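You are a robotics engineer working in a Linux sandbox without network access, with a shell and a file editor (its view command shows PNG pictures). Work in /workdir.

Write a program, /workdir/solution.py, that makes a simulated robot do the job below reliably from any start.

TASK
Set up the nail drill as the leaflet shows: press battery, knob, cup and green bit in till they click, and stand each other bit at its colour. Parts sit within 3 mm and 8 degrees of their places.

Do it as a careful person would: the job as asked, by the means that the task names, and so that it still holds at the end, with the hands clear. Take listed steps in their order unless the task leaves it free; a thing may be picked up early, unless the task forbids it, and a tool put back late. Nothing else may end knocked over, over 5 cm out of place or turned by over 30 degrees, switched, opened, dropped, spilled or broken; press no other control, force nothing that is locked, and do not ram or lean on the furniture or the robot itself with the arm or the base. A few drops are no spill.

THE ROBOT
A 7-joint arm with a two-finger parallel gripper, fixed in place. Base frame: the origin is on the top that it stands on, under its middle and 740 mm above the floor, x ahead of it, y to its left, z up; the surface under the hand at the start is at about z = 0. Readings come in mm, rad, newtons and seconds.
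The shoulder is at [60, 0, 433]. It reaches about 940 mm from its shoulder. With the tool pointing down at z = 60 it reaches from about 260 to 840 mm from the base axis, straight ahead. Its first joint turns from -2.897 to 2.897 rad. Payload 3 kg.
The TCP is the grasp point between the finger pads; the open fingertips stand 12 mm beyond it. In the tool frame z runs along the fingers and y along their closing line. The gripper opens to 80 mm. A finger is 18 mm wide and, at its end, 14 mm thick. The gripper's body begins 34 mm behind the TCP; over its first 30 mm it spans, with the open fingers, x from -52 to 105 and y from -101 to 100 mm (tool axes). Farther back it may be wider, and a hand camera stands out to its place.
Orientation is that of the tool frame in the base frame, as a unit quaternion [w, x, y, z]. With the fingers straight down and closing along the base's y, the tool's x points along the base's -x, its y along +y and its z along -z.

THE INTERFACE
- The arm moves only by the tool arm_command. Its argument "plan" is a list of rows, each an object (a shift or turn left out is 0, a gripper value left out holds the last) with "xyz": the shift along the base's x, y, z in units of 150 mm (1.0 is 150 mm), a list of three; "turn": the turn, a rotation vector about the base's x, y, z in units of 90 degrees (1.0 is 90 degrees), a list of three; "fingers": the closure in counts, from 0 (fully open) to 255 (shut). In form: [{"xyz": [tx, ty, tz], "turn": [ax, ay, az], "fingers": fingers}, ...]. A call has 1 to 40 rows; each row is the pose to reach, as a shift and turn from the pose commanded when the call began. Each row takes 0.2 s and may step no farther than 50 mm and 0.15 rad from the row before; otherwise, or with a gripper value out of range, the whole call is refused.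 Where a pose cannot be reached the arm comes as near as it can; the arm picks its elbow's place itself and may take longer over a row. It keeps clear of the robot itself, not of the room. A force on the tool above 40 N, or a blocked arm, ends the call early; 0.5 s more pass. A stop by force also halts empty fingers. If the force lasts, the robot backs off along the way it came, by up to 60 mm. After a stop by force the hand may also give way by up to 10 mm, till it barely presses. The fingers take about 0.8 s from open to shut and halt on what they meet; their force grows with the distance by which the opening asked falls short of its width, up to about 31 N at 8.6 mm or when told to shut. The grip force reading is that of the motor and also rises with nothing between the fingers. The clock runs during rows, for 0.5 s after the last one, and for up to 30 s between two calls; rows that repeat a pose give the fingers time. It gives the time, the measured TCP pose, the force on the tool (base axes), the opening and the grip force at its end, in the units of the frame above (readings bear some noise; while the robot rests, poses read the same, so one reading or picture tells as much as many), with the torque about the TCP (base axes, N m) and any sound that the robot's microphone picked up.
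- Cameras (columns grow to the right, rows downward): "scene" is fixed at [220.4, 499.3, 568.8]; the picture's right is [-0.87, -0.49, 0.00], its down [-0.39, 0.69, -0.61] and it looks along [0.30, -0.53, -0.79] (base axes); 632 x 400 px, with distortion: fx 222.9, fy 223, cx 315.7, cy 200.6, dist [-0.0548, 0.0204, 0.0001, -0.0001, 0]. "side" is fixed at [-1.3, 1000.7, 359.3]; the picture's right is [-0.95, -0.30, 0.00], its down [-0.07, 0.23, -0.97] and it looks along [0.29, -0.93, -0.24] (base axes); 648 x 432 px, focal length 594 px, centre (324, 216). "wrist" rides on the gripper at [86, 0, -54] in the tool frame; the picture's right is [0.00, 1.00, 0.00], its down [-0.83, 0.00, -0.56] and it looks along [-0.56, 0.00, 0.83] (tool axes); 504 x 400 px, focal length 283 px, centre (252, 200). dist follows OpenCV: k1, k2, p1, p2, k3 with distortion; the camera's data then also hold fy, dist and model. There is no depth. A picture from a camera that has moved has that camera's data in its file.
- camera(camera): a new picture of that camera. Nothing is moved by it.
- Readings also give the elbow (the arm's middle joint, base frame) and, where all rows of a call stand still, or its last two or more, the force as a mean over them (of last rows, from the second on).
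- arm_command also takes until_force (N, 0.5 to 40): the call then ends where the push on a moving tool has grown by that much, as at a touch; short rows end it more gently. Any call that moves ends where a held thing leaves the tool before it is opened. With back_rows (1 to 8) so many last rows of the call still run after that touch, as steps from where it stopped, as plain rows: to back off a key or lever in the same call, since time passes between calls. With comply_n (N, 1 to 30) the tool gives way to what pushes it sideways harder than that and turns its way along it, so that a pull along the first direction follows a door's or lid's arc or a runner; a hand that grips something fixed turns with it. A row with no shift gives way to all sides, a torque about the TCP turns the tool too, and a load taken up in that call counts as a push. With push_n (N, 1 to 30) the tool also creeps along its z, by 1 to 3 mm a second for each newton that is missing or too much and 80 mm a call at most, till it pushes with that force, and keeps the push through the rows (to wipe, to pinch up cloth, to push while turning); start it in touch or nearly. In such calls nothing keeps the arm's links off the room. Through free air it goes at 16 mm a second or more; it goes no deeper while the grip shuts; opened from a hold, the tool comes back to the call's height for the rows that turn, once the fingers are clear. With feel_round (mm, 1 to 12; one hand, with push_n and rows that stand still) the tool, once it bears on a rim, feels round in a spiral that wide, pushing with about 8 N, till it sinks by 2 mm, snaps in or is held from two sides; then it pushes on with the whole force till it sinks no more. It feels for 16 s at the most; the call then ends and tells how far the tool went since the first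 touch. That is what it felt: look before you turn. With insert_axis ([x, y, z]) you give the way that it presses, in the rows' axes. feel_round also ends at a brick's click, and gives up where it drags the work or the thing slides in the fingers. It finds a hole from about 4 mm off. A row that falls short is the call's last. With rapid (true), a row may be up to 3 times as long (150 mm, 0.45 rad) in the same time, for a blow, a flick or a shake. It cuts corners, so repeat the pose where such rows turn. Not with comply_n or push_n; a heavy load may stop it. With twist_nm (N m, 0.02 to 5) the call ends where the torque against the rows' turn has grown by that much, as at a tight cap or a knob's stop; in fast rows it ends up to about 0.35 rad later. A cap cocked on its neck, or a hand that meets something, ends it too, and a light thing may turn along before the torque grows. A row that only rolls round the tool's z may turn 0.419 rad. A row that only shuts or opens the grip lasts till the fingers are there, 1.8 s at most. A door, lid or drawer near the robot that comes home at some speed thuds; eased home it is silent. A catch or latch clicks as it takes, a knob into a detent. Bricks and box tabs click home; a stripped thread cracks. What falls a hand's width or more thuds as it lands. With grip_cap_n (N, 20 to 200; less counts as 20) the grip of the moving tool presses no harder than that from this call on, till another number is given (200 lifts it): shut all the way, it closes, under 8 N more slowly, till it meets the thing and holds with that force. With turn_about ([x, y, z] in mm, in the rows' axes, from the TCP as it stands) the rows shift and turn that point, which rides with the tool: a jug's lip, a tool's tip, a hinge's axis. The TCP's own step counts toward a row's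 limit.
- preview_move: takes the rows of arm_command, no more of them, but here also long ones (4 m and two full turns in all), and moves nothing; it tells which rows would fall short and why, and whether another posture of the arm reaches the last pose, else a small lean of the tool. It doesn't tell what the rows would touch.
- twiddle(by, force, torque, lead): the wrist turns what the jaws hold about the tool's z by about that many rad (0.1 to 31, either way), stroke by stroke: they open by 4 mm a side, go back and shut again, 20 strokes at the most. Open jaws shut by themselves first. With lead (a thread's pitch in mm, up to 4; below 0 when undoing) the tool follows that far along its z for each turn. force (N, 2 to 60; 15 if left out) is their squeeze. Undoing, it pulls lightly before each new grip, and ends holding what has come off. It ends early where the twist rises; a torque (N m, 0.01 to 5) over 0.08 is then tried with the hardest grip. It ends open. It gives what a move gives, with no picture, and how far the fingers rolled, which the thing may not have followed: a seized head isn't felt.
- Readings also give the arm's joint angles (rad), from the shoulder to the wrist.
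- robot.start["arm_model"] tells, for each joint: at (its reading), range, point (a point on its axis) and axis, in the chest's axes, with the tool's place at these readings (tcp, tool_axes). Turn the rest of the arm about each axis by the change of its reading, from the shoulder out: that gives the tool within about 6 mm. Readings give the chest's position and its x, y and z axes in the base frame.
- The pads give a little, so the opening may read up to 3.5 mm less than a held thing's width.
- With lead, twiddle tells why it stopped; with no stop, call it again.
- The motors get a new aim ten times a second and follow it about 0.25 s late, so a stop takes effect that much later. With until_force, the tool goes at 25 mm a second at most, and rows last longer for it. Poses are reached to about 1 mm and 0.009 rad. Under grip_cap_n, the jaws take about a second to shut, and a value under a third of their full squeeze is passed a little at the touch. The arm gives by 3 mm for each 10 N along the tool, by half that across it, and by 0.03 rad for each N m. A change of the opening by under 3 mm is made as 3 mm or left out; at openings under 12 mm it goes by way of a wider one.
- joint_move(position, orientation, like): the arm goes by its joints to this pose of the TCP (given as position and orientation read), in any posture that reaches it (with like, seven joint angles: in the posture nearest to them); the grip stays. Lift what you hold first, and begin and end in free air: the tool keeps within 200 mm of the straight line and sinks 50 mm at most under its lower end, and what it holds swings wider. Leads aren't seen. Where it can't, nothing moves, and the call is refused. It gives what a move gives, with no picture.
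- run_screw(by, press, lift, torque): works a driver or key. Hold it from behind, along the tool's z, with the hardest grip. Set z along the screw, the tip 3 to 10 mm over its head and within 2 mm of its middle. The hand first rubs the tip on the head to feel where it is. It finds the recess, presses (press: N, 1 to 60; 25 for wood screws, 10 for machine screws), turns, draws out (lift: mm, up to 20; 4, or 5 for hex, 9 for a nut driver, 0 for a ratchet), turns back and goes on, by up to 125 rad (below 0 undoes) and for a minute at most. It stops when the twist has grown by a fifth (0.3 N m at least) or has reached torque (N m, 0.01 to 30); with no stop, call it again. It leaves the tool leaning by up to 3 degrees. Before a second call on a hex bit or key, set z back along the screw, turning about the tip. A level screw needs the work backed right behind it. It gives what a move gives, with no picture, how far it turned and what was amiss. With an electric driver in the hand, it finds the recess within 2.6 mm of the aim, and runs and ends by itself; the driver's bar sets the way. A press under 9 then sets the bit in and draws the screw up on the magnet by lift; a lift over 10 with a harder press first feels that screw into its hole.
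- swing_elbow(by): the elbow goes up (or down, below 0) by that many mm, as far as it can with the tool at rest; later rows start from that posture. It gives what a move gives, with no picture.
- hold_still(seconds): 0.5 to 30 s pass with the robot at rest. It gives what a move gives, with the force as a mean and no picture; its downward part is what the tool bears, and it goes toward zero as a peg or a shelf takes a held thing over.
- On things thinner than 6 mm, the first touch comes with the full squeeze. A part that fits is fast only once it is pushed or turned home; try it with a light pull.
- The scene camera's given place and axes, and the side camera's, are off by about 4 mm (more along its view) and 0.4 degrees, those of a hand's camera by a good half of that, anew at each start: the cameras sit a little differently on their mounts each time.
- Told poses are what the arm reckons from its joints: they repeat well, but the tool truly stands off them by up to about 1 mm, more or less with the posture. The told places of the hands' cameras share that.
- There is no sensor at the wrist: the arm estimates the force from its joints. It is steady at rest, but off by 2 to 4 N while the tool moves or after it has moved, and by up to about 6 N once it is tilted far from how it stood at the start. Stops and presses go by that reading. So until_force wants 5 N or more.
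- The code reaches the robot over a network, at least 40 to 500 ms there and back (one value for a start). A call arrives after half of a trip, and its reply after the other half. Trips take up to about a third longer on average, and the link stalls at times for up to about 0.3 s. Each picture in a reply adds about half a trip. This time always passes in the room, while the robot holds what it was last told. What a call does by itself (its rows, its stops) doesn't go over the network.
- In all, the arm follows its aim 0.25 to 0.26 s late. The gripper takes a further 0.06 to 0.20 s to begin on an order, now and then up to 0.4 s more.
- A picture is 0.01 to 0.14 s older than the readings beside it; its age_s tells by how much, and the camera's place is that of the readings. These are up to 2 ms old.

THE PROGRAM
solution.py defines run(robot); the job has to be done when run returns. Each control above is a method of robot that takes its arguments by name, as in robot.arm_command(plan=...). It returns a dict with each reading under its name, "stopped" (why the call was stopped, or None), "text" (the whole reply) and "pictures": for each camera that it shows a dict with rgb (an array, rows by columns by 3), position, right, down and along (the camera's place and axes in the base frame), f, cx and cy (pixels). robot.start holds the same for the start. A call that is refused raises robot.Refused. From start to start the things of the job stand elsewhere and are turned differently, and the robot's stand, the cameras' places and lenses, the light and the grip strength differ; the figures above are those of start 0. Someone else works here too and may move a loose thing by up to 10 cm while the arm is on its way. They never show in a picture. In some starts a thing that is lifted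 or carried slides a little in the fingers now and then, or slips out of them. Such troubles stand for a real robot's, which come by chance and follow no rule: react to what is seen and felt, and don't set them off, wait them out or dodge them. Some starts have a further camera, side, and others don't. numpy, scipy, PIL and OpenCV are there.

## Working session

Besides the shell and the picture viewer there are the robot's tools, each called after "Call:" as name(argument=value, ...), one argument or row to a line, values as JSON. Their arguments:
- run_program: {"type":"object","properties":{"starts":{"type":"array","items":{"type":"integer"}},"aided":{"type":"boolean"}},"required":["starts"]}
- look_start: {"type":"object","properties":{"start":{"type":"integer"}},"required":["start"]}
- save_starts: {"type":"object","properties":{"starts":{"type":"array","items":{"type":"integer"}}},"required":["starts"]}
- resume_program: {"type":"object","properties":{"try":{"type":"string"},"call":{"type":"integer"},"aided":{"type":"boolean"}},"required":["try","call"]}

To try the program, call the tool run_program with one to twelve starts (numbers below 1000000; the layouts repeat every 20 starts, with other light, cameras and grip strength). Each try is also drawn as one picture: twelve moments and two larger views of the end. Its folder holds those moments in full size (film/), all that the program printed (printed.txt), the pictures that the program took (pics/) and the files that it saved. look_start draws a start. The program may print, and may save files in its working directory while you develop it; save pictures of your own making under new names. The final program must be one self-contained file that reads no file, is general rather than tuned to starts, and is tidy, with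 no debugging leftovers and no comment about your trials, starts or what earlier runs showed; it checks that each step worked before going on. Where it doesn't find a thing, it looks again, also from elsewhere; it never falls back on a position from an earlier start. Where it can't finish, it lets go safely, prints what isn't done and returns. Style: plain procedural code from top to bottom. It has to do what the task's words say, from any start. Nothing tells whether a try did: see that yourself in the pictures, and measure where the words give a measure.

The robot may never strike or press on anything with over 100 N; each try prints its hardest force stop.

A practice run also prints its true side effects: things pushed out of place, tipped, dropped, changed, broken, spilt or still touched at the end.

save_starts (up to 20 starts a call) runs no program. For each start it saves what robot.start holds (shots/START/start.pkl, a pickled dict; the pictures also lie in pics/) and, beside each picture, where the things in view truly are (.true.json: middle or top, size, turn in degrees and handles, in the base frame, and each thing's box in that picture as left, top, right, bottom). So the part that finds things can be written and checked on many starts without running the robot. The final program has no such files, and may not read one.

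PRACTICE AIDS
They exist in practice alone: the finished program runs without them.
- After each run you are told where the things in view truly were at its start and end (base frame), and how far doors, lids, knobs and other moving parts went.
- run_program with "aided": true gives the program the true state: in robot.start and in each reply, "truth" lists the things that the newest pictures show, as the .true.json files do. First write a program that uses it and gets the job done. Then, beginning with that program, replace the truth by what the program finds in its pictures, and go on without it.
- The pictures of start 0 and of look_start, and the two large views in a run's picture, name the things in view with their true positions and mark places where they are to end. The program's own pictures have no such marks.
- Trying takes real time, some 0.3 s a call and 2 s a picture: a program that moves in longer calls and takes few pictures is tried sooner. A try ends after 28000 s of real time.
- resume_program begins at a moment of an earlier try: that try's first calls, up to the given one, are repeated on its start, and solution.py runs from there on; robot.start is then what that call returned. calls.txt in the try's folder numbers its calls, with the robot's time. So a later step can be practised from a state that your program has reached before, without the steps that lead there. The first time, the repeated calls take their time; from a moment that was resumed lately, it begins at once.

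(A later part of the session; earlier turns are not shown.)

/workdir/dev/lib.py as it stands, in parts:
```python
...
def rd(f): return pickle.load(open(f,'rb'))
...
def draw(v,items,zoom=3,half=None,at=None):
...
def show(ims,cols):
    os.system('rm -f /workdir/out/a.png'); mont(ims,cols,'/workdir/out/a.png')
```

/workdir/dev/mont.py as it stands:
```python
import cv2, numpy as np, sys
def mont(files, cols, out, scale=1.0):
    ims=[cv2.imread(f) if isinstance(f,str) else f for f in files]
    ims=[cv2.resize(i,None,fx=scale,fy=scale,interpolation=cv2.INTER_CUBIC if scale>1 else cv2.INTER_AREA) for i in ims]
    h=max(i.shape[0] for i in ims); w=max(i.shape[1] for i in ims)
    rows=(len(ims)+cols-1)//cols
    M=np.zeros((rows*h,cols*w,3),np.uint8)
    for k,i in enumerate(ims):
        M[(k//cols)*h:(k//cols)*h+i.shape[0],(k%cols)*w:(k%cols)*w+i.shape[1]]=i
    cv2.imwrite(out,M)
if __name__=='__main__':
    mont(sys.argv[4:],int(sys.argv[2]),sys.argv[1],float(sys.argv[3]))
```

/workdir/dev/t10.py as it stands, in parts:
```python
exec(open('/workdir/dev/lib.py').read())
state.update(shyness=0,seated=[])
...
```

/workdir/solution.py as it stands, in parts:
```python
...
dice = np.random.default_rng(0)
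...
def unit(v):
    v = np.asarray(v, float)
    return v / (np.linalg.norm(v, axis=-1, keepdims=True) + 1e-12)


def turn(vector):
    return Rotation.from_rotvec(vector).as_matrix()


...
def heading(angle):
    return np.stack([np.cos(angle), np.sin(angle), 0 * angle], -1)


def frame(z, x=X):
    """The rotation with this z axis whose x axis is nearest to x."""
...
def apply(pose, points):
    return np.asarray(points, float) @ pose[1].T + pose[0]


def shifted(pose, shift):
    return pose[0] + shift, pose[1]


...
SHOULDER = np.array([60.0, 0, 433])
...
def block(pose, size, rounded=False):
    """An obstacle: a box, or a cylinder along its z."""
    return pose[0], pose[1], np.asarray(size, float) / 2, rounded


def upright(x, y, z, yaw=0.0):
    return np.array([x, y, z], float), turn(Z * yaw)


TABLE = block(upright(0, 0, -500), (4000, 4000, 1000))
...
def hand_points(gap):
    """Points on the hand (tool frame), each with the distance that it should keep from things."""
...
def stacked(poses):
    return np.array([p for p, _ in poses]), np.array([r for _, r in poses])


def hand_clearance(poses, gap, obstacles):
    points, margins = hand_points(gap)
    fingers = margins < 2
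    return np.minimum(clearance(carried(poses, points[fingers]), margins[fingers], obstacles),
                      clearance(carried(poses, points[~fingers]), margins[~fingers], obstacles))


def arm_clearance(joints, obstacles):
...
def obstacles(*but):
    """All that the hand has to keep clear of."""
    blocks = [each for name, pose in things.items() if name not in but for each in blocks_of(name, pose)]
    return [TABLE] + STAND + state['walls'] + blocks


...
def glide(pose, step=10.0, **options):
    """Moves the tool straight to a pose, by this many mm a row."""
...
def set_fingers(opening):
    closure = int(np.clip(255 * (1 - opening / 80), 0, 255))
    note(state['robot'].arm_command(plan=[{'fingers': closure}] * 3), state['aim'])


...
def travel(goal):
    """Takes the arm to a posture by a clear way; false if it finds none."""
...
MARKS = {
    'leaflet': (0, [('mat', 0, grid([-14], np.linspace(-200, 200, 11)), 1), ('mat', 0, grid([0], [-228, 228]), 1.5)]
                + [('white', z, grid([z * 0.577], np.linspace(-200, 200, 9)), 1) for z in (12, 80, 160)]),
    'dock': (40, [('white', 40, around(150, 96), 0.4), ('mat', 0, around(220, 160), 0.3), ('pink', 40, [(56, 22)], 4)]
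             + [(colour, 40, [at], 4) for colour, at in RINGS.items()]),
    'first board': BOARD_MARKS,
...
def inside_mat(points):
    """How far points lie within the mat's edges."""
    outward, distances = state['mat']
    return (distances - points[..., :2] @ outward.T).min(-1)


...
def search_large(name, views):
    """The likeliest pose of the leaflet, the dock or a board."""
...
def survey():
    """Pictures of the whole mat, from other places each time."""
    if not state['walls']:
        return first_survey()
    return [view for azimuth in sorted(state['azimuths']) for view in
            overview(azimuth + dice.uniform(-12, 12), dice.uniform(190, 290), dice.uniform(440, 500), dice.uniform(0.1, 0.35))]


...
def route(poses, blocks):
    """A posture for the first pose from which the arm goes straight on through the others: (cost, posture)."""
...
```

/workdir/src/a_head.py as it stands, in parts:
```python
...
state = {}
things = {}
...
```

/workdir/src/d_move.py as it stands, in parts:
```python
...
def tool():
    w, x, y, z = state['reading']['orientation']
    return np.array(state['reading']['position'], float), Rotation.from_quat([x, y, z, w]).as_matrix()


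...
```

```bash
cd /workdir; cut -c1-200 runs/011_start202/log.txt | head -90
```

```text
19s survey  v5 c14 cpu1 [50, 15, -20, -55, 85]
68s refine dock v11 c32 cpu0 [311.3 193.8  39.6] err [-0.7 -0.2 -0.4] tilt 0:0
68s measure_dock  v11 c32 cpu3 [ 2.  -1.1 -2.5] err [-0.7 -0.2 -0.4] tilt 0:0
75s inspect handpiece v13 c37 cpu4 (True, 'err [-0.9 -0.3  0.2] tilt 0:0')
83s inspect cup v15 c42 cpu3 (True, 'err [-1.8  0.3 -0.5] tilt 0:0')
99s inspect knob v19 c53 cpu4 (True, 'err [-0.8  0.5 -0.7] tilt 0:0')
112s inspect green v21 c61 cpu2 (True, 'err [ 0.3  0.1 -0.6] tilt 0:0')
121s inspect red v23 c68 cpu2 (True, 'err [ 0.2  0.  -0.5] tilt 2:3')
130s inspect blue v25 c74 cpu2 (True, 'err [ 0.4  0.2 -0.2] tilt 1:0')
138s inspect yellow v27 c81 cpu2 (True, 'err [ 0.5 -0.2 -0.9] tilt 2:3')
151s inspect black v29 c90 cpu2 (True, 'err [ 0.7  0.1 -0.6] tilt 81:82')
151s take_stock  v29 c90 cpu48 
169s survey  v34 c104 cpu0 [50, 15, -20, -55, 85]
178s inspect battery v36 c109 cpu3 (True, 'err [-1.3  0.5 -1. ] tilt 89:90')
178s take_stock  v36 c109 cpu5 
178s plan_pick battery v36 c109 cpu1 None
178s plan_pick battery v36 c109 cpu1 None
178s plan_pick battery v36 c109 cpu1 cost 4.2 tool z [ 0.  0. -1.] at [259.6 496.8  34.2] open 49 q [ 1.2  0.6  0.   2.2 -0.   0.3  1. ]
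178s plan_pick battery v36 c109 cpu1 None
178s plan_pick battery v36 c109 cpu1 None
178s plan_pick battery v36 c109 cpu1 cost 3.8 tool z [ 0.  0. -1.] at [259.6 496.8  34.2] open 49 q [ 1.2  0.6  0.   2.2 -0.   0.3  1. ]
178s plan_pick battery v36 c109 cpu1 None
178s plan_pick battery v36 c109 cpu1 None
178s plan_pick battery v36 c109 cpu1 cost 4.2 tool z [ 0.  0. -1.] at [259.6 496.8  34.2] open 49 q [ 1.2  0.6  0.   2.2 -0.   0.3  1. ]
178s plan_pick battery v36 c109 cpu1 None
178s plan_pick battery v36 c109 cpu1 None
178s plan_pick battery v36 c109 cpu1 cost 4.5 tool z [ 0.  0. -1.] at [259.6 496.8  34.2] open 49 q [ 1.2  0.6 -0.   2.2 -0.   0.3 -2.1]
178s plan_pick battery v36 c109 cpu1 cost 4.8 tool z [ 0.2 -0.7 -0.7] at [ 29.5 322.1  14.1] open 49 q [ 1.8  0.7 -0.1  2.2 -0.1  1.  -0.1]
195s refine battery v37 c112 cpu0 [211.6 488.9  29.5] err [-2.   0.8 -1.2] tilt 89:90
198s refine battery v38 c114 cpu0 [211.  488.2  29.6] err [-2.6  0.3 -1.2] tilt 90:90
200s refine battery v39 c116 cpu0 [211.1 488.7  30. ] err [-2.5  0.8 -0.9] tilt 90:90
204s measure_hold  v40 c120 cpu1 grip@[-0.3  0.6  4. ] tip@[-48.3   0.2   3.3] slant -90.8 side 0.4 gap 34.7 err [-1.8  0.5 -0.4] tilt 90:90
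204s pick battery v40 c120 cpu1 
208s    arm_command call 123 stopped: stopped in row 22: the force on the tool changed by as much as was asked; the commanded pose now lies on the row's line, as far along as the tool got heard: None 
228s inspect battery v42 c132 cpu2 (True, 'err [-0.5 -0.7 -0.4] tilt 90:90')
228s put_down battery v42 c132 cpu2 
228s plan_pick battery v42 c132 cpu1 None
228s plan_pick battery v42 c132 cpu1 None
228s plan_pick battery v42 c132 cpu1 None
228s plan_pick battery v42 c132 cpu1 None
228s plan_pick battery v42 c132 cpu1 None
228s plan_pick battery v42 c132 cpu1 cost 7.7 tool z [-0. -0. -1.] at [ 30.4 319.5  14.6] open 42 q [ 1.6  0.5 -0.1  2.8 -0.5 -0.2 -3. ]
228s plan_pick battery v42 c132 cpu1 cost 4.7 tool z [ 0.6  0.3 -0.7] at [ 21.6 504.3  14.1] open 49 q [ 1.2  0.9  0.7  2.2 -1.8  1.3 -0.4]
243s refine battery v43 c137 cpu0 [ 44.5 273.8  10.5] err [-1.4 -0.8 -0.5] tilt 90:90
245s refine battery v44 c139 cpu0 [ 44.5 273.5  10.2] err [-1.4 -1.  -0.7] tilt 90:90
247s refine battery v45 c141 cpu0 [ 44.5 272.9  10.5] err [-1.4 -1.7 -0.6] tilt 90:90
251s measure_hold  v46 c145 cpu0 grip@[-0.3  0.6  4.6] tip@[-48.3   0.1   4.8] slant -89.8 side 0.6 gap 34.9 err [-0.5 -1.5 -0.5] tilt 90:90
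251s pick battery v46 c145 cpu1 
260s    arm_command call 150 stopped: stopped in row 22: the force on the tool changed by as much as was asked; the commanded pose now lies on the row's line, as far along as the tool got heard: None 
277s inspect battery v48 c158 cpu3 (True, 'err [-1.5  0.1 -0.4] tilt 89:90')
277s put_down battery v48 c158 cpu3 
277s plan_pick battery v48 c158 cpu1 cost 5.4 tool z [ 0.6  0.3 -0.7] at [ 20.5 503.   14.5] open 49 q [ 1.7  0.7  0.2  2.2 -1.5  0.9 -0.3]
285s refine battery v49 c162 cpu0 [ 66.2 524.1   9.8] err [-2.  -0.  -0.5] tilt 89:90
287s refine battery v50 c164 cpu0 [ 66.4 524.2   9.7] err [-1.9  0.2 -0.2] tilt 88:90
289s refine battery v51 c166 cpu0 [ 66.5 524.3   8.7] err [-1.7  0.3 -0. ] tilt 86:90
293s measure_hold  v52 c170 cpu1 grip@[-0.6  0.2  4.9] tip@[31.6 -0.4 40.5] slant 42.2 side 0.7 gap 34.7 err [-1.4  0.3  0.8] tilt 87:90
293s pick battery v52 c170 cpu1 
302s refine dock v53 c175 cpu0 [310.6 193.6  39.6] err [-1.4 -0.4 -0.4] tilt 0:0
302s measure_hold  v53 c175 cpu1 grip@[-0.7  0.2  6. ] tip@[32.6 -0.2 40.6] slant 43.9 side 0.5 gap 34.7 err [ 0.   1.  -0.1] tilt 2:3
304s refine dock v54 c177 cpu0 [310.8 194.2  39.7] err [-1.2  0.2 -0.3] tilt 0:0
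304s measure_hold  v54 c177 cpu1 grip@[-1.  -0.   6.1] tip@[32.8 -0.5 40.2] slant 44.9 side 0.6 gap 34.7 err [-0.8  0.1  0.3] tilt 1:1
306s refine dock v55 c179 cpu0 [311.  194.1  39.7] err [-1.   0.1 -0.3] tilt 0:0
306s measure_hold  v55 c179 cpu1 grip@[-0.7  0.4  6. ] tip@[33.2 -0.  40. ] slant 44.8 side 0.5 gap 34.7 err [-0.3  0.6 -0.3] tilt 0:1
308s    arm_command call 181 stopped: stopped in row 12: the force on the tool changed by as much as was asked; the commanded pose now lies on the row's line, as far along as the tool got heard: None 
325s    arm_command call 197 stopped: None heard: snap F [-0.1, 0.4, 6.2] at [348.9, 149.8, 66.6] gap 34.7
326s push_in battery v55 c197 cpu0 True left [0.2 0.1 1.1] F [-0.1, 0.4, 6.2] snap
332s check_seated battery v56 c201 cpu0 err [-2.  -1.4 -1.6] tilt 5:1
332s place battery v56 c201 cpu3 
332s plan_pick knob v56 c201 cpu2 cost 3.5 tool z [-0. -0. -1.] at [284.2 425.5  34.3] open 43 q [ 1.1  0.5  0.   2.4  0.   0.2 -0.8]
342s refine knob v57 c207 cpu0 [283.7 426.1  19.3] err [-1.2  1.2 -0.7] tilt 1:0
345s refine knob v58 c209 cpu0 [284.  425.8  19.4] err [-1.   0.9 -0.6] tilt 1:0
347s refine knob v59 c211 cpu0 [284.1 426.2  19.5] err [-0.9  1.2 -0.5] tilt 0:0
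351s pick knob RAISED Failed('the second board is not where it was') v 60 call 215
365s survey  v65 c227 cpu0 [50, 15, -20, -55, 85]
365s take_stock  v65 c227 cpu2 
374s place knob RAISED Failed('the battery is not where it was') v 66 call 231
385s survey  v71 c241 cpu0 [50, 15, -20, -55, 85]
400s inspect battery v75 c250 cpu4 (False, array([382.3, 122. ,  56.4]))
400s take_stock  v75 c250 cpu7 
406s refine dock v76 c253 cpu0 [311.3 194.4  39.9] err [-0.7  0.4 -0.1] tilt 0:0
406s measure_hold  v76 c253 cpu0 grip@[0.1 0.1 2.9] tip@[ 0.2  0.2 13.9] slant 0.3 side -0.1 gap 28.6 err [-0.   1.6  0.5] tilt 0:1
408s refine dock v77 c255 cpu0 [311.3 194.4  39.8] err [-0.7  0.4 -0.2] tilt 0:0
408s measure_hold  v77 c255 cpu0 grip@[0.3 0.1 2.5] tip@[ 0.4  0.1 13.5] slant 0.4 side -0.0 gap 28.6 err [0.7 1.4 0.5] tilt 0:1
412s place knob RAISED Failed('the black is not where it was') v 78 call 258
424s survey  v83 c269 cpu0 [50, 15, -20, -55, 85]
436s inspect black v85 c274 cpu2 (True, 'err [-0.   0.2 -1. ] tilt 81:82')
436s take_stock  v85 c274 cpu7 
444s refine dock v86 c278 cpu0 [311.5 194.2  39.8] err [-0.5  0.2 -0.2] tilt 0:0
444s measure_hold  v86 c278 cpu1 grip@[0.7 0.2 2.8] tip@[ 0.8  0.2 13.8] slant 0.6 side 0.2 gap 28.6 err [0.8 0.2 0.3] tilt 0:0
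446s refine dock v87 c280 cpu0 [311.2 194.3  39.9] err [-0.8  0.3 -0.1] tilt 0:0
```

```bash
cd /workdir; cat >> dev/lib.py <<'EOF'
def load(run,n):
    d=sorted(glob.glob(f'/workdir/runs/*_start{run}'))[-1] if isinstance(run,int) else run
    v,t,st,r,T=rd(f'{d}/v{n:03d}.pkl'); v['image']=v['image'].astype(np.float32)/255
    things.clear(); things.update(t); state.update(st); state['reading']=r; v['T']=T
    if 'balance' not in st: state['balance']=np.ones(3,np.float32)
    return v
EOF
cat > dev/v.py <<'EOF'
exec(open('/workdir/dev/lib.py').read())
run=int(sys.argv[1]); ims=[]; zoom=float(os.environ.get('ZOOM',1))
for n in sys.argv[2:]:
    v=load(run,int(n)); im=draw(v,list({**things,**v['held']}.items()) if not os.environ.get('RAW') else [],zoom); cv2.putText(im,n,(4,16),0,.6,(0,255,255),2); ims.append(im)
show(ims,int(os.environ.get('COLS',3)))
EOF
python dev/v.py 202 1 5 13 14 15 16 17 18 19; python - <<'EOF'
exec(open('/workdir/dev/lib.py').read())
last=None
for n in range(1,80):
    v=load(202,n); x={k:(v['T'][k]['centre'],v['T'][k]['tilt']) for k in ('battery','knob','handpiece','cup') if k in v['T']}
    if x!=last: print(n,tool()[0],x)
    last=x
EOF
```

```text
1 [241.5 216.6 414.5] {'battery': ([205.0, 467.0, 49.0], 0), 'knob': ([226.0, 390.0, 29.0], 0), 'handpiece': ([321.0, 390.0, 59.0], 0), 'cup': ([321.0, 465.0, 30.0], 0)}
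16 [213.6 390.   93.1] {'battery': ([205.0, 467.0, 49.0], 0), 'knob': ([271.0, 415.0, 29.0], 0), 'handpiece': ([321.0, 390.0, 59.0], 0), 'cup': ([321.0, 465.0, 30.0], 0)}
17 [172.8 410.5  63.8] {'battery': ([208.0, 488.0, 49.0], 0), 'knob': ([285.0, 425.0, 29.0], 0), 'handpiece': ([321.0, 390.0, 59.0], 0), 'cup': ([321.0, 465.0, 30.0], 0)}
18 [265.5 452.6  84.3] {'battery': ([242.0, 493.0, 31.0], 90), 'knob': ([285.0, 425.0, 29.0], 0), 'handpiece': ([321.0, 390.0, 59.0], 0), 'cup': ([321.0, 465.0, 30.0], 0)}
40 [258.2 497.4  59.4] {'battery': ([241.0, 493.0, 56.0], 90), 'knob': ([285.0, 425.0, 29.0], 0), 'handpiece': ([321.0, 390.0, 59.0], 0), 'cup': ([321.0, 465.0, 30.0], 0)}
41 [ 42.2 325.5  92. ] {'battery': ([37.0, 302.0, 11.0], 90), 'knob': ([285.0, 425.0, 29.0], 0), 'handpiece': ([321.0, 390.0, 59.0], 0), 'cup': ([321.0, 465.0, 30.0], 0)}
46 [ 29.9 317.9  39.2] {'battery': ([37.0, 301.0, 35.0], 90), 'knob': ([285.0, 425.0, 29.0], 0), 'handpiece': ([321.0, 390.0, 59.0], 0), 'cup': ([321.0, 465.0, 30.0], 0)}
47 [ 48.4 527.8  91.4] {'battery': ([42.0, 512.0, 11.0], 90), 'knob': ([285.0, 425.0, 29.0], 0), 'handpiece': ([321.0, 390.0, 59.0], 0), 'cup': ([321.0, 465.0, 30.0], 0)}
52 [ 20.5 503.1  39.8] {'battery': ([42.0, 512.0, 34.0], 90), 'knob': ([285.0, 425.0, 29.0], 0), 'handpiece': ([321.0, 390.0, 59.0], 0), 'cup': ([321.0, 465.0, 30.0], 0)}
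53 [348.8 148.5 113. ] {'battery': ([347.0, 144.0, 90.0], 3), 'knob': ([285.0, 425.0, 29.0], 0), 'handpiece': ([321.0, 390.0, 59.0], 0), 'cup': ([321.0, 465.0, 30.0], 0)}
54 [348.7 149.1 103.2] {'battery': ([347.0, 145.0, 80.0], 1), 'knob': ([285.0, 425.0, 29.0], 0), 'handpiece': ([321.0, 390.0, 59.0], 0), 'cup': ([321.0, 465.0, 30.0], 0)}
55 [348.9 149.7  95.6] {'battery': ([347.0, 145.0, 73.0], 1), 'knob': ([285.0, 425.0, 29.0], 0), 'handpiece': ([321.0, 390.0, 59.0], 0), 'cup': ([321.0, 465.0, 30.0], 0)}
56 [371.4 185.2 109.9] {'battery': ([347.0, 145.0, 44.0], 1), 'knob': ([285.0, 425.0, 29.0], 0), 'handpiece': ([321.0, 390.0, 59.0], 0), 'cup': ([321.0, 465.0, 30.0], 0)}
60 [284.2 425.7  59.3] {'battery': ([347.0, 145.0, 44.0], 1), 'knob': ([285.0, 425.0, 54.0], 0), 'handpiece': ([321.0, 390.0, 59.0], 0), 'cup': ([321.0, 465.0, 30.0], 0)}
61 [ 237.8 -257.6  395.2] {'battery': ([347.0, 145.0, 44.0], 1), 'knob': ([238.0, -257.0, 390.0], 15), 'handpiece': ([321.0, 390.0, 59.0], 0), 'cup': ([321.0, 465.0, 30.0], 0)}
62 [ 324.6 -161.5  365.3] {'battery': ([347.0, 145.0, 44.0], 1), 'knob': ([323.0, -161.0, 360.0], 26), 'handpiece': ([321.0, 390.0, 59.0], 0), 'cup': ([321.0, 465.0, 30.0], 0)}
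63 [314.9  51.7 377.7] {'battery': ([347.0, 145.0, 44.0], 1), 'knob': ([314.0, 52.0, 373.0], 21), 'handpiece': ([321.0, 390.0, 59.0], 0), 'cup': ([321.0, 465.0, 30.0], 0)}
64 [220.4 216.9 417.9] {'battery': ([347.0, 145.0, 44.0], 1), 'knob': ([220.0, 216.0, 413.0], 17), 'handpiece': ([321.0, 390.0, 59.0], 0), 'cup': ([321.0, 465.0, 30.0], 0)}
65 [ 75.9 272.  396.8] {'battery': ([347.0, 145.0, 44.0], 1), 'knob': ([76.0, 271.0, 392.0], 25), 'handpiece': ([321.0, 390.0, 59.0], 0), 'cup': ([321.0, 465.0, 30.0], 0)}
66 [300.2 177.1  87.1] {'battery': ([347.0, 145.0, 44.0], 1), 'knob': ([300.0, 176.0, 82.0], 0), 'handpiece': ([321.0, 390.0, 59.0], 0), 'cup': ([321.0, 465.0, 30.0], 0)}
67 [ 212.5 -226.1  375.1] {'battery': ([347.0, 145.0, 44.0], 1), 'knob': ([212.0, -225.0, 370.0], 24), 'handpiece': ([321.0, 390.0, 59.0], 0), 'cup': ([321.0, 465.0, 30.0], 0)}
68 [ 344.5 -174.7  399.3] {'battery': ([347.0, 145.0, 44.0], 1), 'knob': ([343.0, -174.0, 395.0], 28), 'handpiece': ([321.0, 390.0, 59.0], 0), 'cup': ([321.0, 465.0, 30.0], 0)}
69 [311.8  99.  405.7] {'battery': ([347.0, 145.0, 44.0], 1), 'knob': ([311.0, 99.0, 401.0], 21), 'handpiece': ([321.0, 390.0, 59.0], 0), 'cup': ([321.0, 465.0, 30.0], 0)}
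70 [292.1 196.6 420.1] {'battery': ([347.0, 145.0, 44.0], 1), 'knob': ([292.0, 196.0, 415.0], 17), 'handpiece': ([321.0, 390.0, 59.0], 0), 'cup': ([321.0, 465.0, 30.0], 0)}
71 [ 62.8 343.3 372.4] {'battery': ([347.0, 145.0, 44.0], 1), 'knob': ([63.0, 343.0, 368.0], 17), 'handpiece': ([321.0, 390.0, 59.0], 0), 'cup': ([321.0, 465.0, 30.0], 0)}
72 [362.9 169.9 128.3] {'battery': ([347.0, 145.0, 44.0], 1), 'knob': ([363.0, 168.0, 124.0], 26), 'handpiece': ([321.0, 390.0, 59.0], 0), 'cup': ([321.0, 465.0, 30.0], 0)}
73 [397.2 171.4 117.5] {'battery': ([347.0, 145.0, 44.0], 1), 'knob': ([395.0, 169.0, 113.0], 38), 'handpiece': ([321.0, 390.0, 59.0], 0), 'cup': ([321.0, 465.0, 30.0], 0)}
74 [364.1 185.5 130.6] {'battery': ([347.0, 145.0, 44.0], 1), 'knob': ([363.0, 183.0, 126.0], 30), 'handpiece': ([321.0, 390.0, 59.0], 0), 'cup': ([321.0, 465.0, 30.0], 0)}
75 [362.3 160.2 140.7] {'battery': ([347.0, 145.0, 44.0], 1), 'knob': ([362.0, 159.0, 136.0], 22), 'handpiece': ([321.0, 390.0, 59.0], 0), 'cup': ([321.0, 465.0, 30.0], 0)}
76 [300.8 177.7  87.4] {'battery': ([347.0, 145.0, 44.0], 1), 'knob': ([301.0, 176.0, 82.0], 1), 'handpiece': ([321.0, 390.0, 59.0], 0), 'cup': ([321.0, 465.0, 30.0], 0)}
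77 [300.4 177.3  77. ] {'battery': ([347.0, 145.0, 44.0], 1), 'knob': ([300.0, 176.0, 72.0], 1), 'handpiece': ([321.0, 390.0, 59.0], 0), 'cup': ([321.0, 465.0, 30.0], 0)}
78 [300.2 177.6  68.2] {'battery': ([347.0, 145.0, 44.0], 1), 'knob': ([300.0, 176.0, 63.0], 1), 'handpiece': ([321.0, 390.0, 59.0], 0), 'cup': ([321.0, 465.0, 30.0], 0)}
79 [ 261.3 -222.3  389.3] {'battery': ([347.0, 145.0, 44.0], 1), 'knob': ([261.0, -222.0, 385.0], 17), 'handpiece': ([321.0, 390.0, 59.0], 0), 'cup': ([321.0, 465.0, 30.0], 0)}
```

View /workdir/out/a.png

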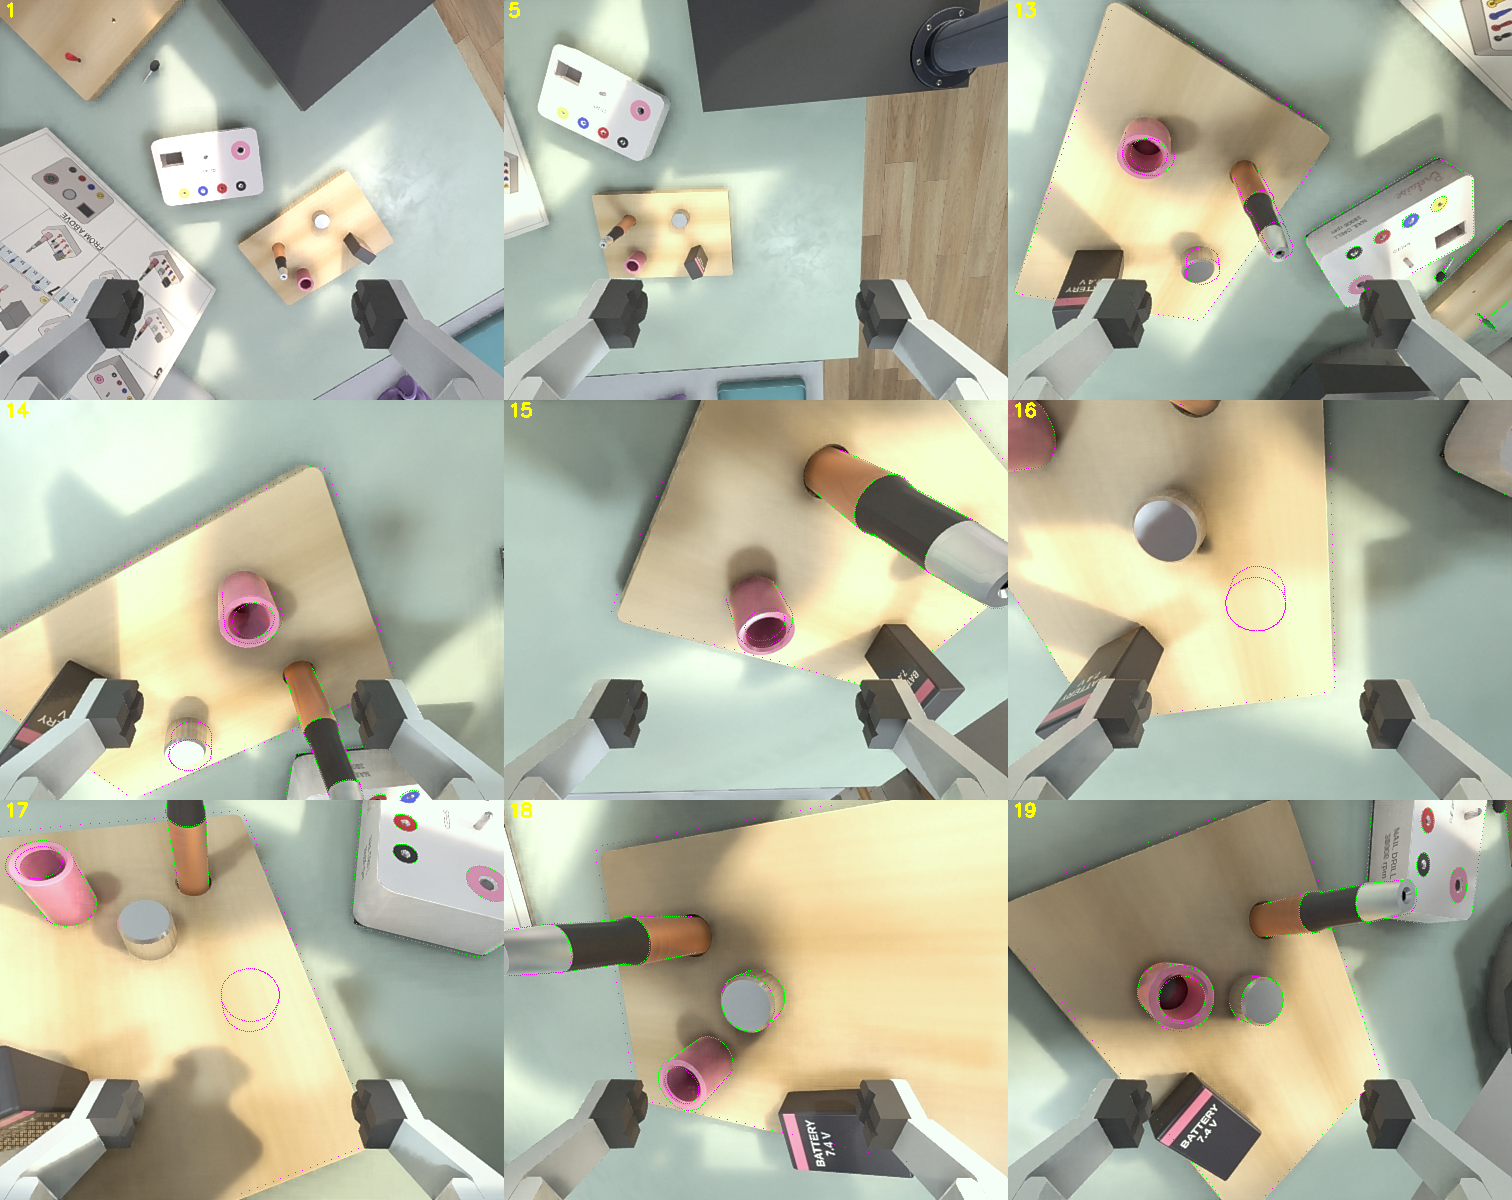

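```bash
cd /workdir; python dev/v.py 202 60 66 78 40 55 56; cut -c1-200 runs/011_start205/log.txt | head -60
```

```text
20s survey  v5 c14 cpu1 [50, 15, -20, -55, 85]
67s refine dock v11 c30 cpu0 [314.4 203.7  39.2] err [-0.6  0.7 -0.8] tilt 0:0
67s measure_dock  v11 c30 cpu3 [-0.  -0.5 -0.8] err [-0.6  0.7 -0.8] tilt 0:0
72s inspect handpiece v13 c34 cpu3 (True, 'err [-0.7  0.6 -0.9] tilt 0:0')
78s inspect cup v15 c38 cpu2 (True, 'err [-0.7  0.7 -1.2] tilt 91:91')
90s inspect battery v17 c46 cpu2 (True, 'err [-0.5  0.3 -1. ] tilt 0:0')
100s inspect knob v19 c54 cpu2 (True, 'err [-0.4  0.2 -0.4] tilt 0:0')
112s inspect green v21 c61 cpu3 (True, 'err [-0.4  0.4 -1.2] tilt 0:0')
120s inspect red v23 c67 cpu2 (True, 'err [-0.5  0.6 -1.3] tilt 2:3')
130s inspect blue v25 c73 cpu2 (True, 'err [-0.7  1.1 -0.7] tilt 0:0')
141s inspect yellow v27 c80 cpu2 (True, 'err [-0.3  0.6 -1.3] tilt 3:3')
154s inspect black v29 c88 cpu2 (True, 'err [ 0.4  0.3 -0.4] tilt 2:0')
154s take_stock  v29 c88 cpu47 
154s plan_pick battery v29 c88 cpu0 cost 0.0 tool z [-0. -0. -1.] at [219.5 453.3  71.2] open 35 q [ 1.2  0.4  0.   2.4 -0.   0.3 -0.7]
164s refine battery v30 c94 cpu0 [219.1 453.6  19.1] err [-0.6  0.1 -1.1] tilt 1:0
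167s refine battery v31 c96 cpu0 [219.5 453.9  19. ] err [-0.3  0.3 -1.2] tilt 1:0
169s refine battery v32 c98 cpu0 [218.9 454.   18.8] err [-0.9  0.5 -1.3] tilt 1:0
173s measure_hold  v33 c102 cpu1 grip@[-0.1  0.1  4.7] tip@[-1.1  0.  52.7] slant -1.2 side 0.1 gap 20.6 err [-1.   0.8 -1.8] tilt 1:0
173s pick battery v33 c102 cpu1 
178s refine dock v34 c106 cpu0 [314.3 203.6  38.8] err [-0.7  0.6 -1.2] tilt 0:0
178s measure_hold  v34 c106 cpu0 grip@[-0.2 -0.1  5.2] tip@[-1.2 -0.1 53.2] slant -1.1 side 0.0 gap 20.6 err [-0.8  1.5 -2.2] tilt 0:1
180s refine dock v35 c108 cpu0 [314.1 203.7  38.9] err [-0.9  0.7 -1.1] tilt 0:0
180s measure_hold  v35 c108 cpu0 grip@[-0.3  0.   4.9] tip@[-1.2 -0.2 52.9] slant -1.1 side 0.2 gap 20.6 err [-1.6  1.3 -1.8] tilt 0:1
182s refine dock v36 c110 cpu0 [314.3 204.1  39.2] err [-0.7  1.1 -0.8] tilt 0:0
182s measure_hold  v36 c110 cpu1 grip@[-0.4 -0.4  4.5] tip@[-1.3 -0.7 52.5] slant -1.0 side 0.4 gap 20.6 err [-0.8  1.  -2. ] tilt 0:1
183s    arm_command call 112 stopped: stopped in row 7: the force on the tool changed by as much as was asked; the commanded pose now lies on the row's line, as far along as the tool got heard: None F
210s    arm_command call 138 stopped: None heard: snap F [-3.4, 1.8, 7.9] at [287.9, 258.1, 65.5] gap 20.6
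210s push_in battery v36 c138 cpu0 True left [-0.1  0.4 -0.2] F [-3.4, 1.8, 7.9] snap
216s check_seated battery v37 c142 cpu0 err [-1.   1.2 -1. ] tilt 0:1
216s place battery v37 c142 cpu2 
216s plan_pick knob v37 c142 cpu3 cost 3.3 tool z [ 0. -0. -1.] at [244.6 378.2  34.6] open 43 q [ 1.1  0.5 -0.   2.6  0.   0.1  1.6]
225s refine knob v38 c146 cpu0 [243.6 378.9  19.6] err [-1.3  0.8 -0.4] tilt 1:0
227s refine knob v39 c148 cpu0 [243.7 378.7  19.6] err [-1.1  0.7 -0.4] tilt 1:0
229s refine knob v40 c150 cpu0 [243.3 378.7  19.4] err [-1.7  0.7 -0.6] tilt 0:0
234s measure_hold  v41 c154 cpu0 grip@[0.4 0.1 3.5] tip@[ 0.5  0.1 14.5] slant 0.7 side -0.1 gap 28.8 err [-2.   1.  -0.3] tilt 1:0
234s pick knob v41 c154 cpu1 
239s refine dock v42 c158 cpu0 [314.6 203.5  39. ] err [-0.4  0.5 -1. ] tilt 0:0
239s measure_hold  v42 c158 cpu1 grip@[ 0.6 -0.1  3.6] tip@[ 0.7  0.  14.6] slant 0.6 side -0.4 gap 28.8 err [-1.5  1.8 -0.1] tilt 0:1
241s refine dock v43 c160 cpu0 [314.7 203.3  39. ] err [-0.3  0.3 -1. ] tilt 0:0
241s measure_hold  v43 c160 cpu0 grip@[ 0.9 -0.1  3.3] tip@[ 1.1 -0.1 14.3] slant 1.4 side -0.1 gap 28.8 err [-1.7  1.4  0.6] tilt 1:1
243s refine dock v44 c162 cpu0 [314.6 203.5  39. ] err [-0.4  0.5 -1. ] tilt 0:0
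243s measure_hold  v44 c162 cpu0 grip@[ 1.8 -0.3  1.9] tip@[ 1.5 -0.3 12.9] slant -1.4 side 0.1 gap 28.8 err [-2.1  2.1  1.2] tilt 3:1
244s    arm_command call 164 stopped: stopped in row 3: the force on the tool changed by as much as was asked; the commanded pose now lies on the row's line, as far along as the tool got heard: None F
249s push_in knob v44 c168 cpu0 False left [-0.2  1.  12.2] F [-3.9, 0.3, 8.2] 
250s refine dock v45 c170 cpu0 [314.4 203.6  39.1] err [-0.6  0.6 -0.9] tilt 0:0
250s measure_hold  v45 c170 cpu0 grip@[ 1.4 -0.1  3. ] tip@[ 1.6 -0.1 14. ] slant 1.1 side 0.0 gap 28.8 err [-2.   1.9  0.1] tilt 3:2
252s    arm_command call 173 stopped: stopped in row 3: the force on the tool changed by as much as was asked; the commanded pose now lies on the row's line, as far along as the tool got heard: None F
257s push_in knob v45 c177 cpu0 False left [-0.5  1.4 10.8] F [-4.8, 2.1, 10.1] 
258s refine dock v46 c179 cpu0 [314.5 203.5  39. ] err [-0.5  0.5 -1. ] tilt 0:0
258s measure_hold  v46 c179 cpu1 grip@[ 1.  -0.2  3.4] tip@[ 1.2 -0.3 14.4] slant 1.3 side 0.2 gap 28.8 err [-1.5  2.3  0.4] tilt 0:1
260s    arm_command call 182 stopped: stopped in row 3: the force on the tool changed by as much as was asked; the commanded pose now lies on the row's line, as far along as the tool got heard: None F
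264s push_in knob v46 c185 cpu0 False left [ 0.3  0.3 12.7] F [-2.7, -0.3, 11.1] 
265s refine dock v47 c187 cpu0 [314.6 203.4  39.1] err [-0.4  0.4 -0.9] tilt 0:0
265s measure_hold  v47 c187 cpu0 grip@[ 1.  -0.2  3.2] tip@[ 1.3 -0.3 14.2] slant 1.4 side 0.2 gap 28.8 err [-2.3  1.8  0.3] tilt 0:1
268s    arm_command call 190 stopped: stopped in row 10: the force on the tool changed by as much as was asked; the commanded pose now lies on the row's line, as far along as the tool got heard: None 
274s    arm_command call 196 stopped: None heard: snap F [0.3, 1.7, 14.3] at [327.3, 218.5, 54.3] gap 28.8
275s push_in knob v47 c196 cpu0 True left [ 0.2  0.  -0.2] F [0.3, 1.7, 14.3] snap
281s check_seated knob v48 c200 cpu0 err [ 0.2  0.9 -0.9] tilt 1:0
281s place knob v48 c200 cpu4 
281s plan_pick cup v48 c200 cpu1 None
```

View /workdir/out/a.png

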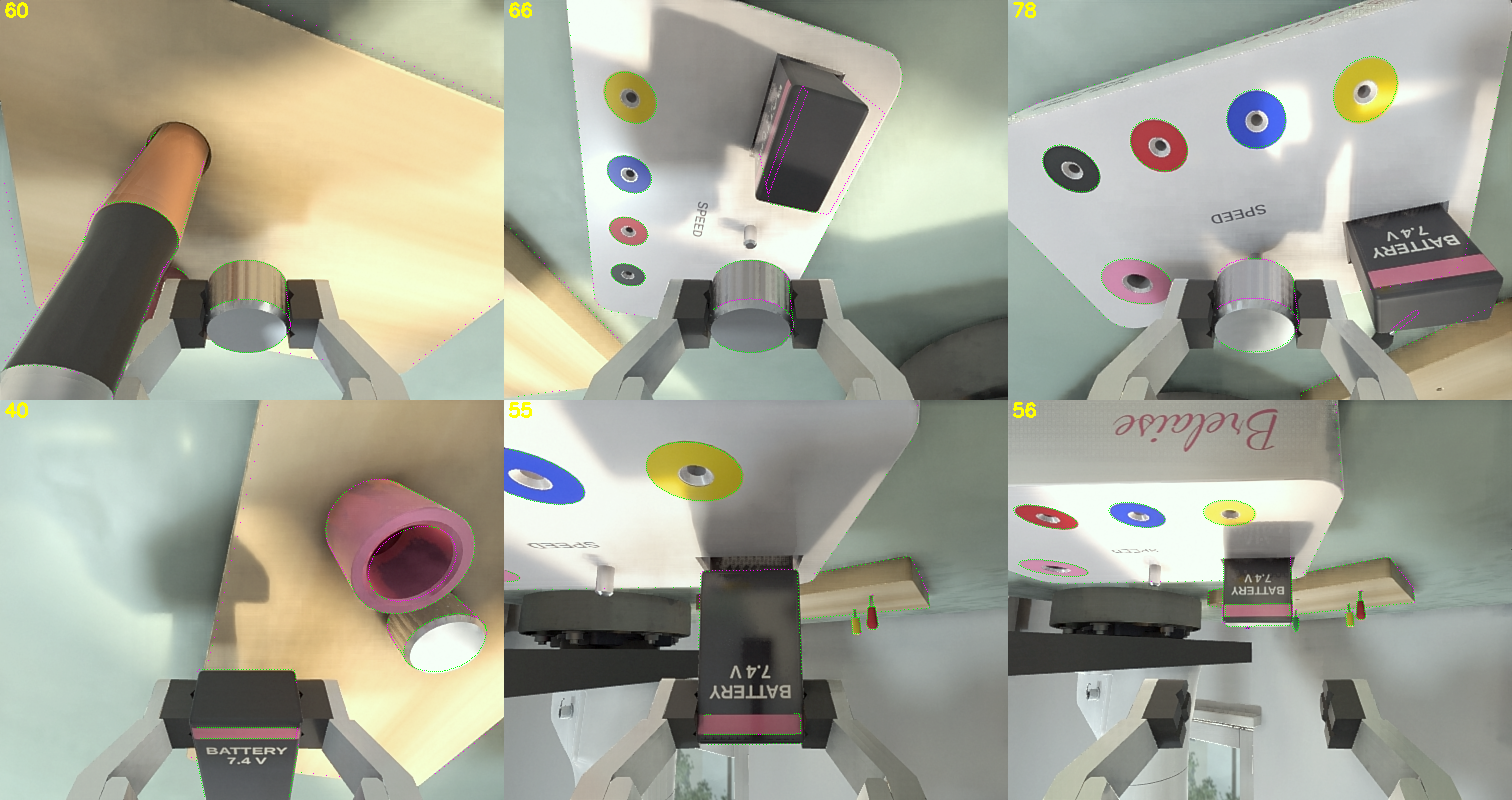

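```bash
cd /workdir; cat > dev/x_probe.py <<'EOF'


np.set_printoptions(suppress=True,linewidth=170,precision=1)
def run(robot):
    state.update(robot=robot, reading=robot.start, heard='', held=None, hold=None, walls=[], azimuths=[50, 15, -20],
                 mount=upright(0, 0, 0), calibrated=False, lost=True, alarms=[], seated=[], shyness=0)
    state['aim'] = tool()
    glide(shifted(tool(), Z * (430 - tool()[0][2]) - 40 * unit((tool()[0] - SHOULDER) * (1, 1, 0))), 30)
    views=survey()
    for n in MARKS: things[n]=search_large(n,views)
    for n in ('first board','second board'): state['walls'].append(block(things[n],(170,240,200)))
    set_fingers(25); P,M=hand_points(25); B=[b for b in obstacles() if b is not TABLE]
    for axis,a in [(Y,0),(Y,20),(Y,35),(Y,45),(Y,55),(Y,65),(Y,78),(Y,-20),(Y,-30),(Y,-40),(Y,-50),(Y,-60),(Y,-75),(X,12),(X,20),(X,30),(X,45),(X,-30),(X,-45)]:
        best=(np.inf,)
        for _ in range(400):
            p=SHOULDER*(1,1,0)+heading(dice.uniform(-1.9,1.9,1))[0]*dice.uniform(300,620)
            R=turn(Z*dice.uniform(-4,4))@frame(-Z,-X)@turn(axis*np.radians(a))
            low=(P@R.T)[:,2]; pose=(p-Z*low.min(),R); W=apply(pose,P)
            if inside_mat(W).min()<0 or hand_clearance(stacked([pose]),25,B)[0]<30: continue
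            c,q=route([shifted(pose,Z*25),shifted(pose,-Z*12)],B)
            if q is not None and c<best[0] and arm_clearance(q[None],[TABLE])[0]>35: best=(c,q,pose,P[low.argmin()])
            if best[0]<0.7: break
        if len(best)==1 or not travel(best[1]): print('no',axis,a); continue
        ok=glide(shifted(best[2],-Z*25),2,until_force=6)
        print(axis,a,'down',-tool()[1][2].round(2)*100,'model',round(best[2][0][2],1),best[3],'touch',tool()[0][2],'F',state['reading']['force'],'T',np.array(state['reading']['torque'])@tool()[1]*1000,'' if not ok else 'NO TOUCH')
        glide(shifted(tool(),Z*30))
EOF
cat src/*.py dev/x_probe.py > solution.py
```

```text
(no output)
```

Call:
run_program(
  starts=[205],
  aided=true,
)

```text
start 205: the program ran to its end; ended at 214 s after 104 calls; force stops 1, the hardest at 40 N; side effects: none; picture: runs/012_start205/film.png
truly, at the start (base frame, mm): nail drill dock middle [315.0, 203.0, 26.0], turned -43.0 degrees; drill handpiece middle [340.0, 383.0, 59.0], turned 90.0 degrees; polishing bit middle [320.0, -114.0, 28.0], turned 95.0 degrees; polishing bit middle [194.0, -44.0, 29.0], turned 95.0 degrees; polishing bit middle [352.0, -30.0, 29.0], turned 95.0 degrees; polishing bit middle [273.0, -37.0, 27.0], turned 95.0 degrees; drill battery pack middle [220.0, 453.0, 49.0], turned -70.0 degrees; speed knob middle [245.0, 378.0, 29.0], turned 90.0 degrees; handpiece cup middle [427.0, 398.0, 15.0], turned 76.0 degrees; polishing bit middle [235.0, -120.0, 30.0], turned 95.0 degrees; nail drill parts board middle [280.0, 418.0, 10.0], turned -90.0 degrees
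truly, at the end (base frame, mm): nail drill dock middle [315.0, 203.0, 26.0], turned -43.0 degrees; drill handpiece middle [340.0, 383.0, 59.0], turned 90.0 degrees; polishing bit middle [320.0, -114.0, 28.0], turned 95.0 degrees; polishing bit middle [194.0, -44.0, 29.0], turned 95.0 degrees; polishing bit middle [352.0, -30.0, 29.0], turned 95.0 degrees; polishing bit middle [273.0, -37.0, 27.0], turned 95.0 degrees; drill battery pack middle [220.0, 453.0, 49.0], turned -70.0 degrees; speed knob middle [245.0, 378.0, 29.0], turned 90.0 degrees; handpiece cup middle [427.0, 398.0, 15.0], turned 76.0 degrees; polishing bit middle [235.0, -120.0, 30.0], turned 95.0 degrees; nail drill parts board middle [277.0, -77.0, 10.0], turned -85.0 degrees
[0. 1. 0.] 0 down [  0.  -0. 100.] model 12.0 [-3.  12.5 12. ] touch 12.2 F [-1.9, 1.3, 2.7] T [263.1  21.4   0. ] 
[0. 1. 0.] 20 down [-34.   0.  94.] model 12.4 [-8.  12.5 10.3] touch 14.7 F [-2.1, 0.4, 1.2] T [ 15.5 -59.8 -26.2] 
[0. 1. 0.] 35 down [-57.   0.  82.] model 13.0 [-8.  12.5 10.3] touch 15.3 F [-1.6, 0.4, 3.0] T [165.4  56.9 176.6] 
[0. 1. 0.] 45 down [-71.   0.  71.] model 12.9 [-8.  12.5 10.3] touch 15.0 F [-1.7, -1.3, 3.7] T [ 103.3 -417.7  246. ] 
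[0. 1. 0.] 55 down [-82.   0.  58.] model 19.1 [-52. -17. -41.] touch 16.4 F [-2.1, 0.0, 4.3] T [  15.6 -426.6  300.3] 
[0. 1. 0.] 65 down [-91.  -0.  42.] model 29.8 [-52. -17. -41.] touch 27.9 F [-2.7, -1.0, 3.2] T [ 408.  -337.8  214.5] 
[0. 1. 0.] 78 down [-98.   0.  21.] model 42.3 [-52. -17. -41.] touch 41.1 F [-2.4, -0.1, 2.8] T [ 115.6 -358.7  299.6] 
[0. 1. 0.] -20 down [34. -0. 94.] model 12.4 [ 8.  12.5 10.3] touch 14.6 F [-2.0, -0.4, 2.5] T [-116.6  173.1  -20.9] 
[0. 1. 0.] -30 down [50. -0. 87.] model 12.9 [ 8.  12.5 10.3] touch 15.0 F [-1.6, 1.4, 0.6] T [ -91.7  158.2 -166.3] 
[0. 1. 0.] -40 down [64.  0. 77.] model 30.4 [ 97.  -16.  -41.7] touch 23.4 F [-1.4, -1.9, 3.0] T [111.4 535.4 -16.1] 
[0. 1. 0.] -50 down [76.  0. 65.] model 47.5 [ 97.  -16.  -41.7] touch 41.0 F [-1.8, 0.3, 2.0] T [-137.   338.7 -318. ] 
[0. 1. 0.] -60 down [86.  0. 50.] model 65.5 [115.  -16.  -68.2] touch 59.7 F [-2.4, -1.3, 2.5] T [-176.7  245.    23.7] 
[0. 1. 0.] -75 down [97. -0. 26.] model 93.4 [115.  -16.  -68.2] touch 87.2 F [-2.4, -0.5, 4.3] T [-139.6  368.1  482.2] 
[1. 0. 0.] 12 down [-0. 21. 98.] model 17.2 [-3.  26.5 12. ] touch 17.5 F [-1.9, 1.2, 2.2] T [ -12.2  172.  -108. ] 
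[1. 0. 0.] 20 down [-0. 34. 94.] model 20.3 [-3.  26.5 12. ] touch 20.9 F [-1.4, 0.1, 2.3] T [59.1 -6.7 45.4] 
[1. 0. 0.] 30 down [-0. 49. 87.] model 23.6 [-3.  26.5 12. ] touch 24.0 F [-1.1, -0.2, 3.0] T [-407.6  -45.6  106.2] 
[1. 0. 0.] 45 down [ 0. 71. 71.] model 46.7 [-20. 100. -34.] touch 40.9 F [-2.1, -0.7, 3.1] T [-295.   -19.8  132.7] 
[1. 0. 0.] -30 down [ -0. -50.  87.] model 23.6 [ -3.  -26.5  12. ] touch 24.3 F [-1.3, 0.9, 2.4] T [ 282.6   -5.1 -210.1] 
no [1. 0. 0.] -45
```

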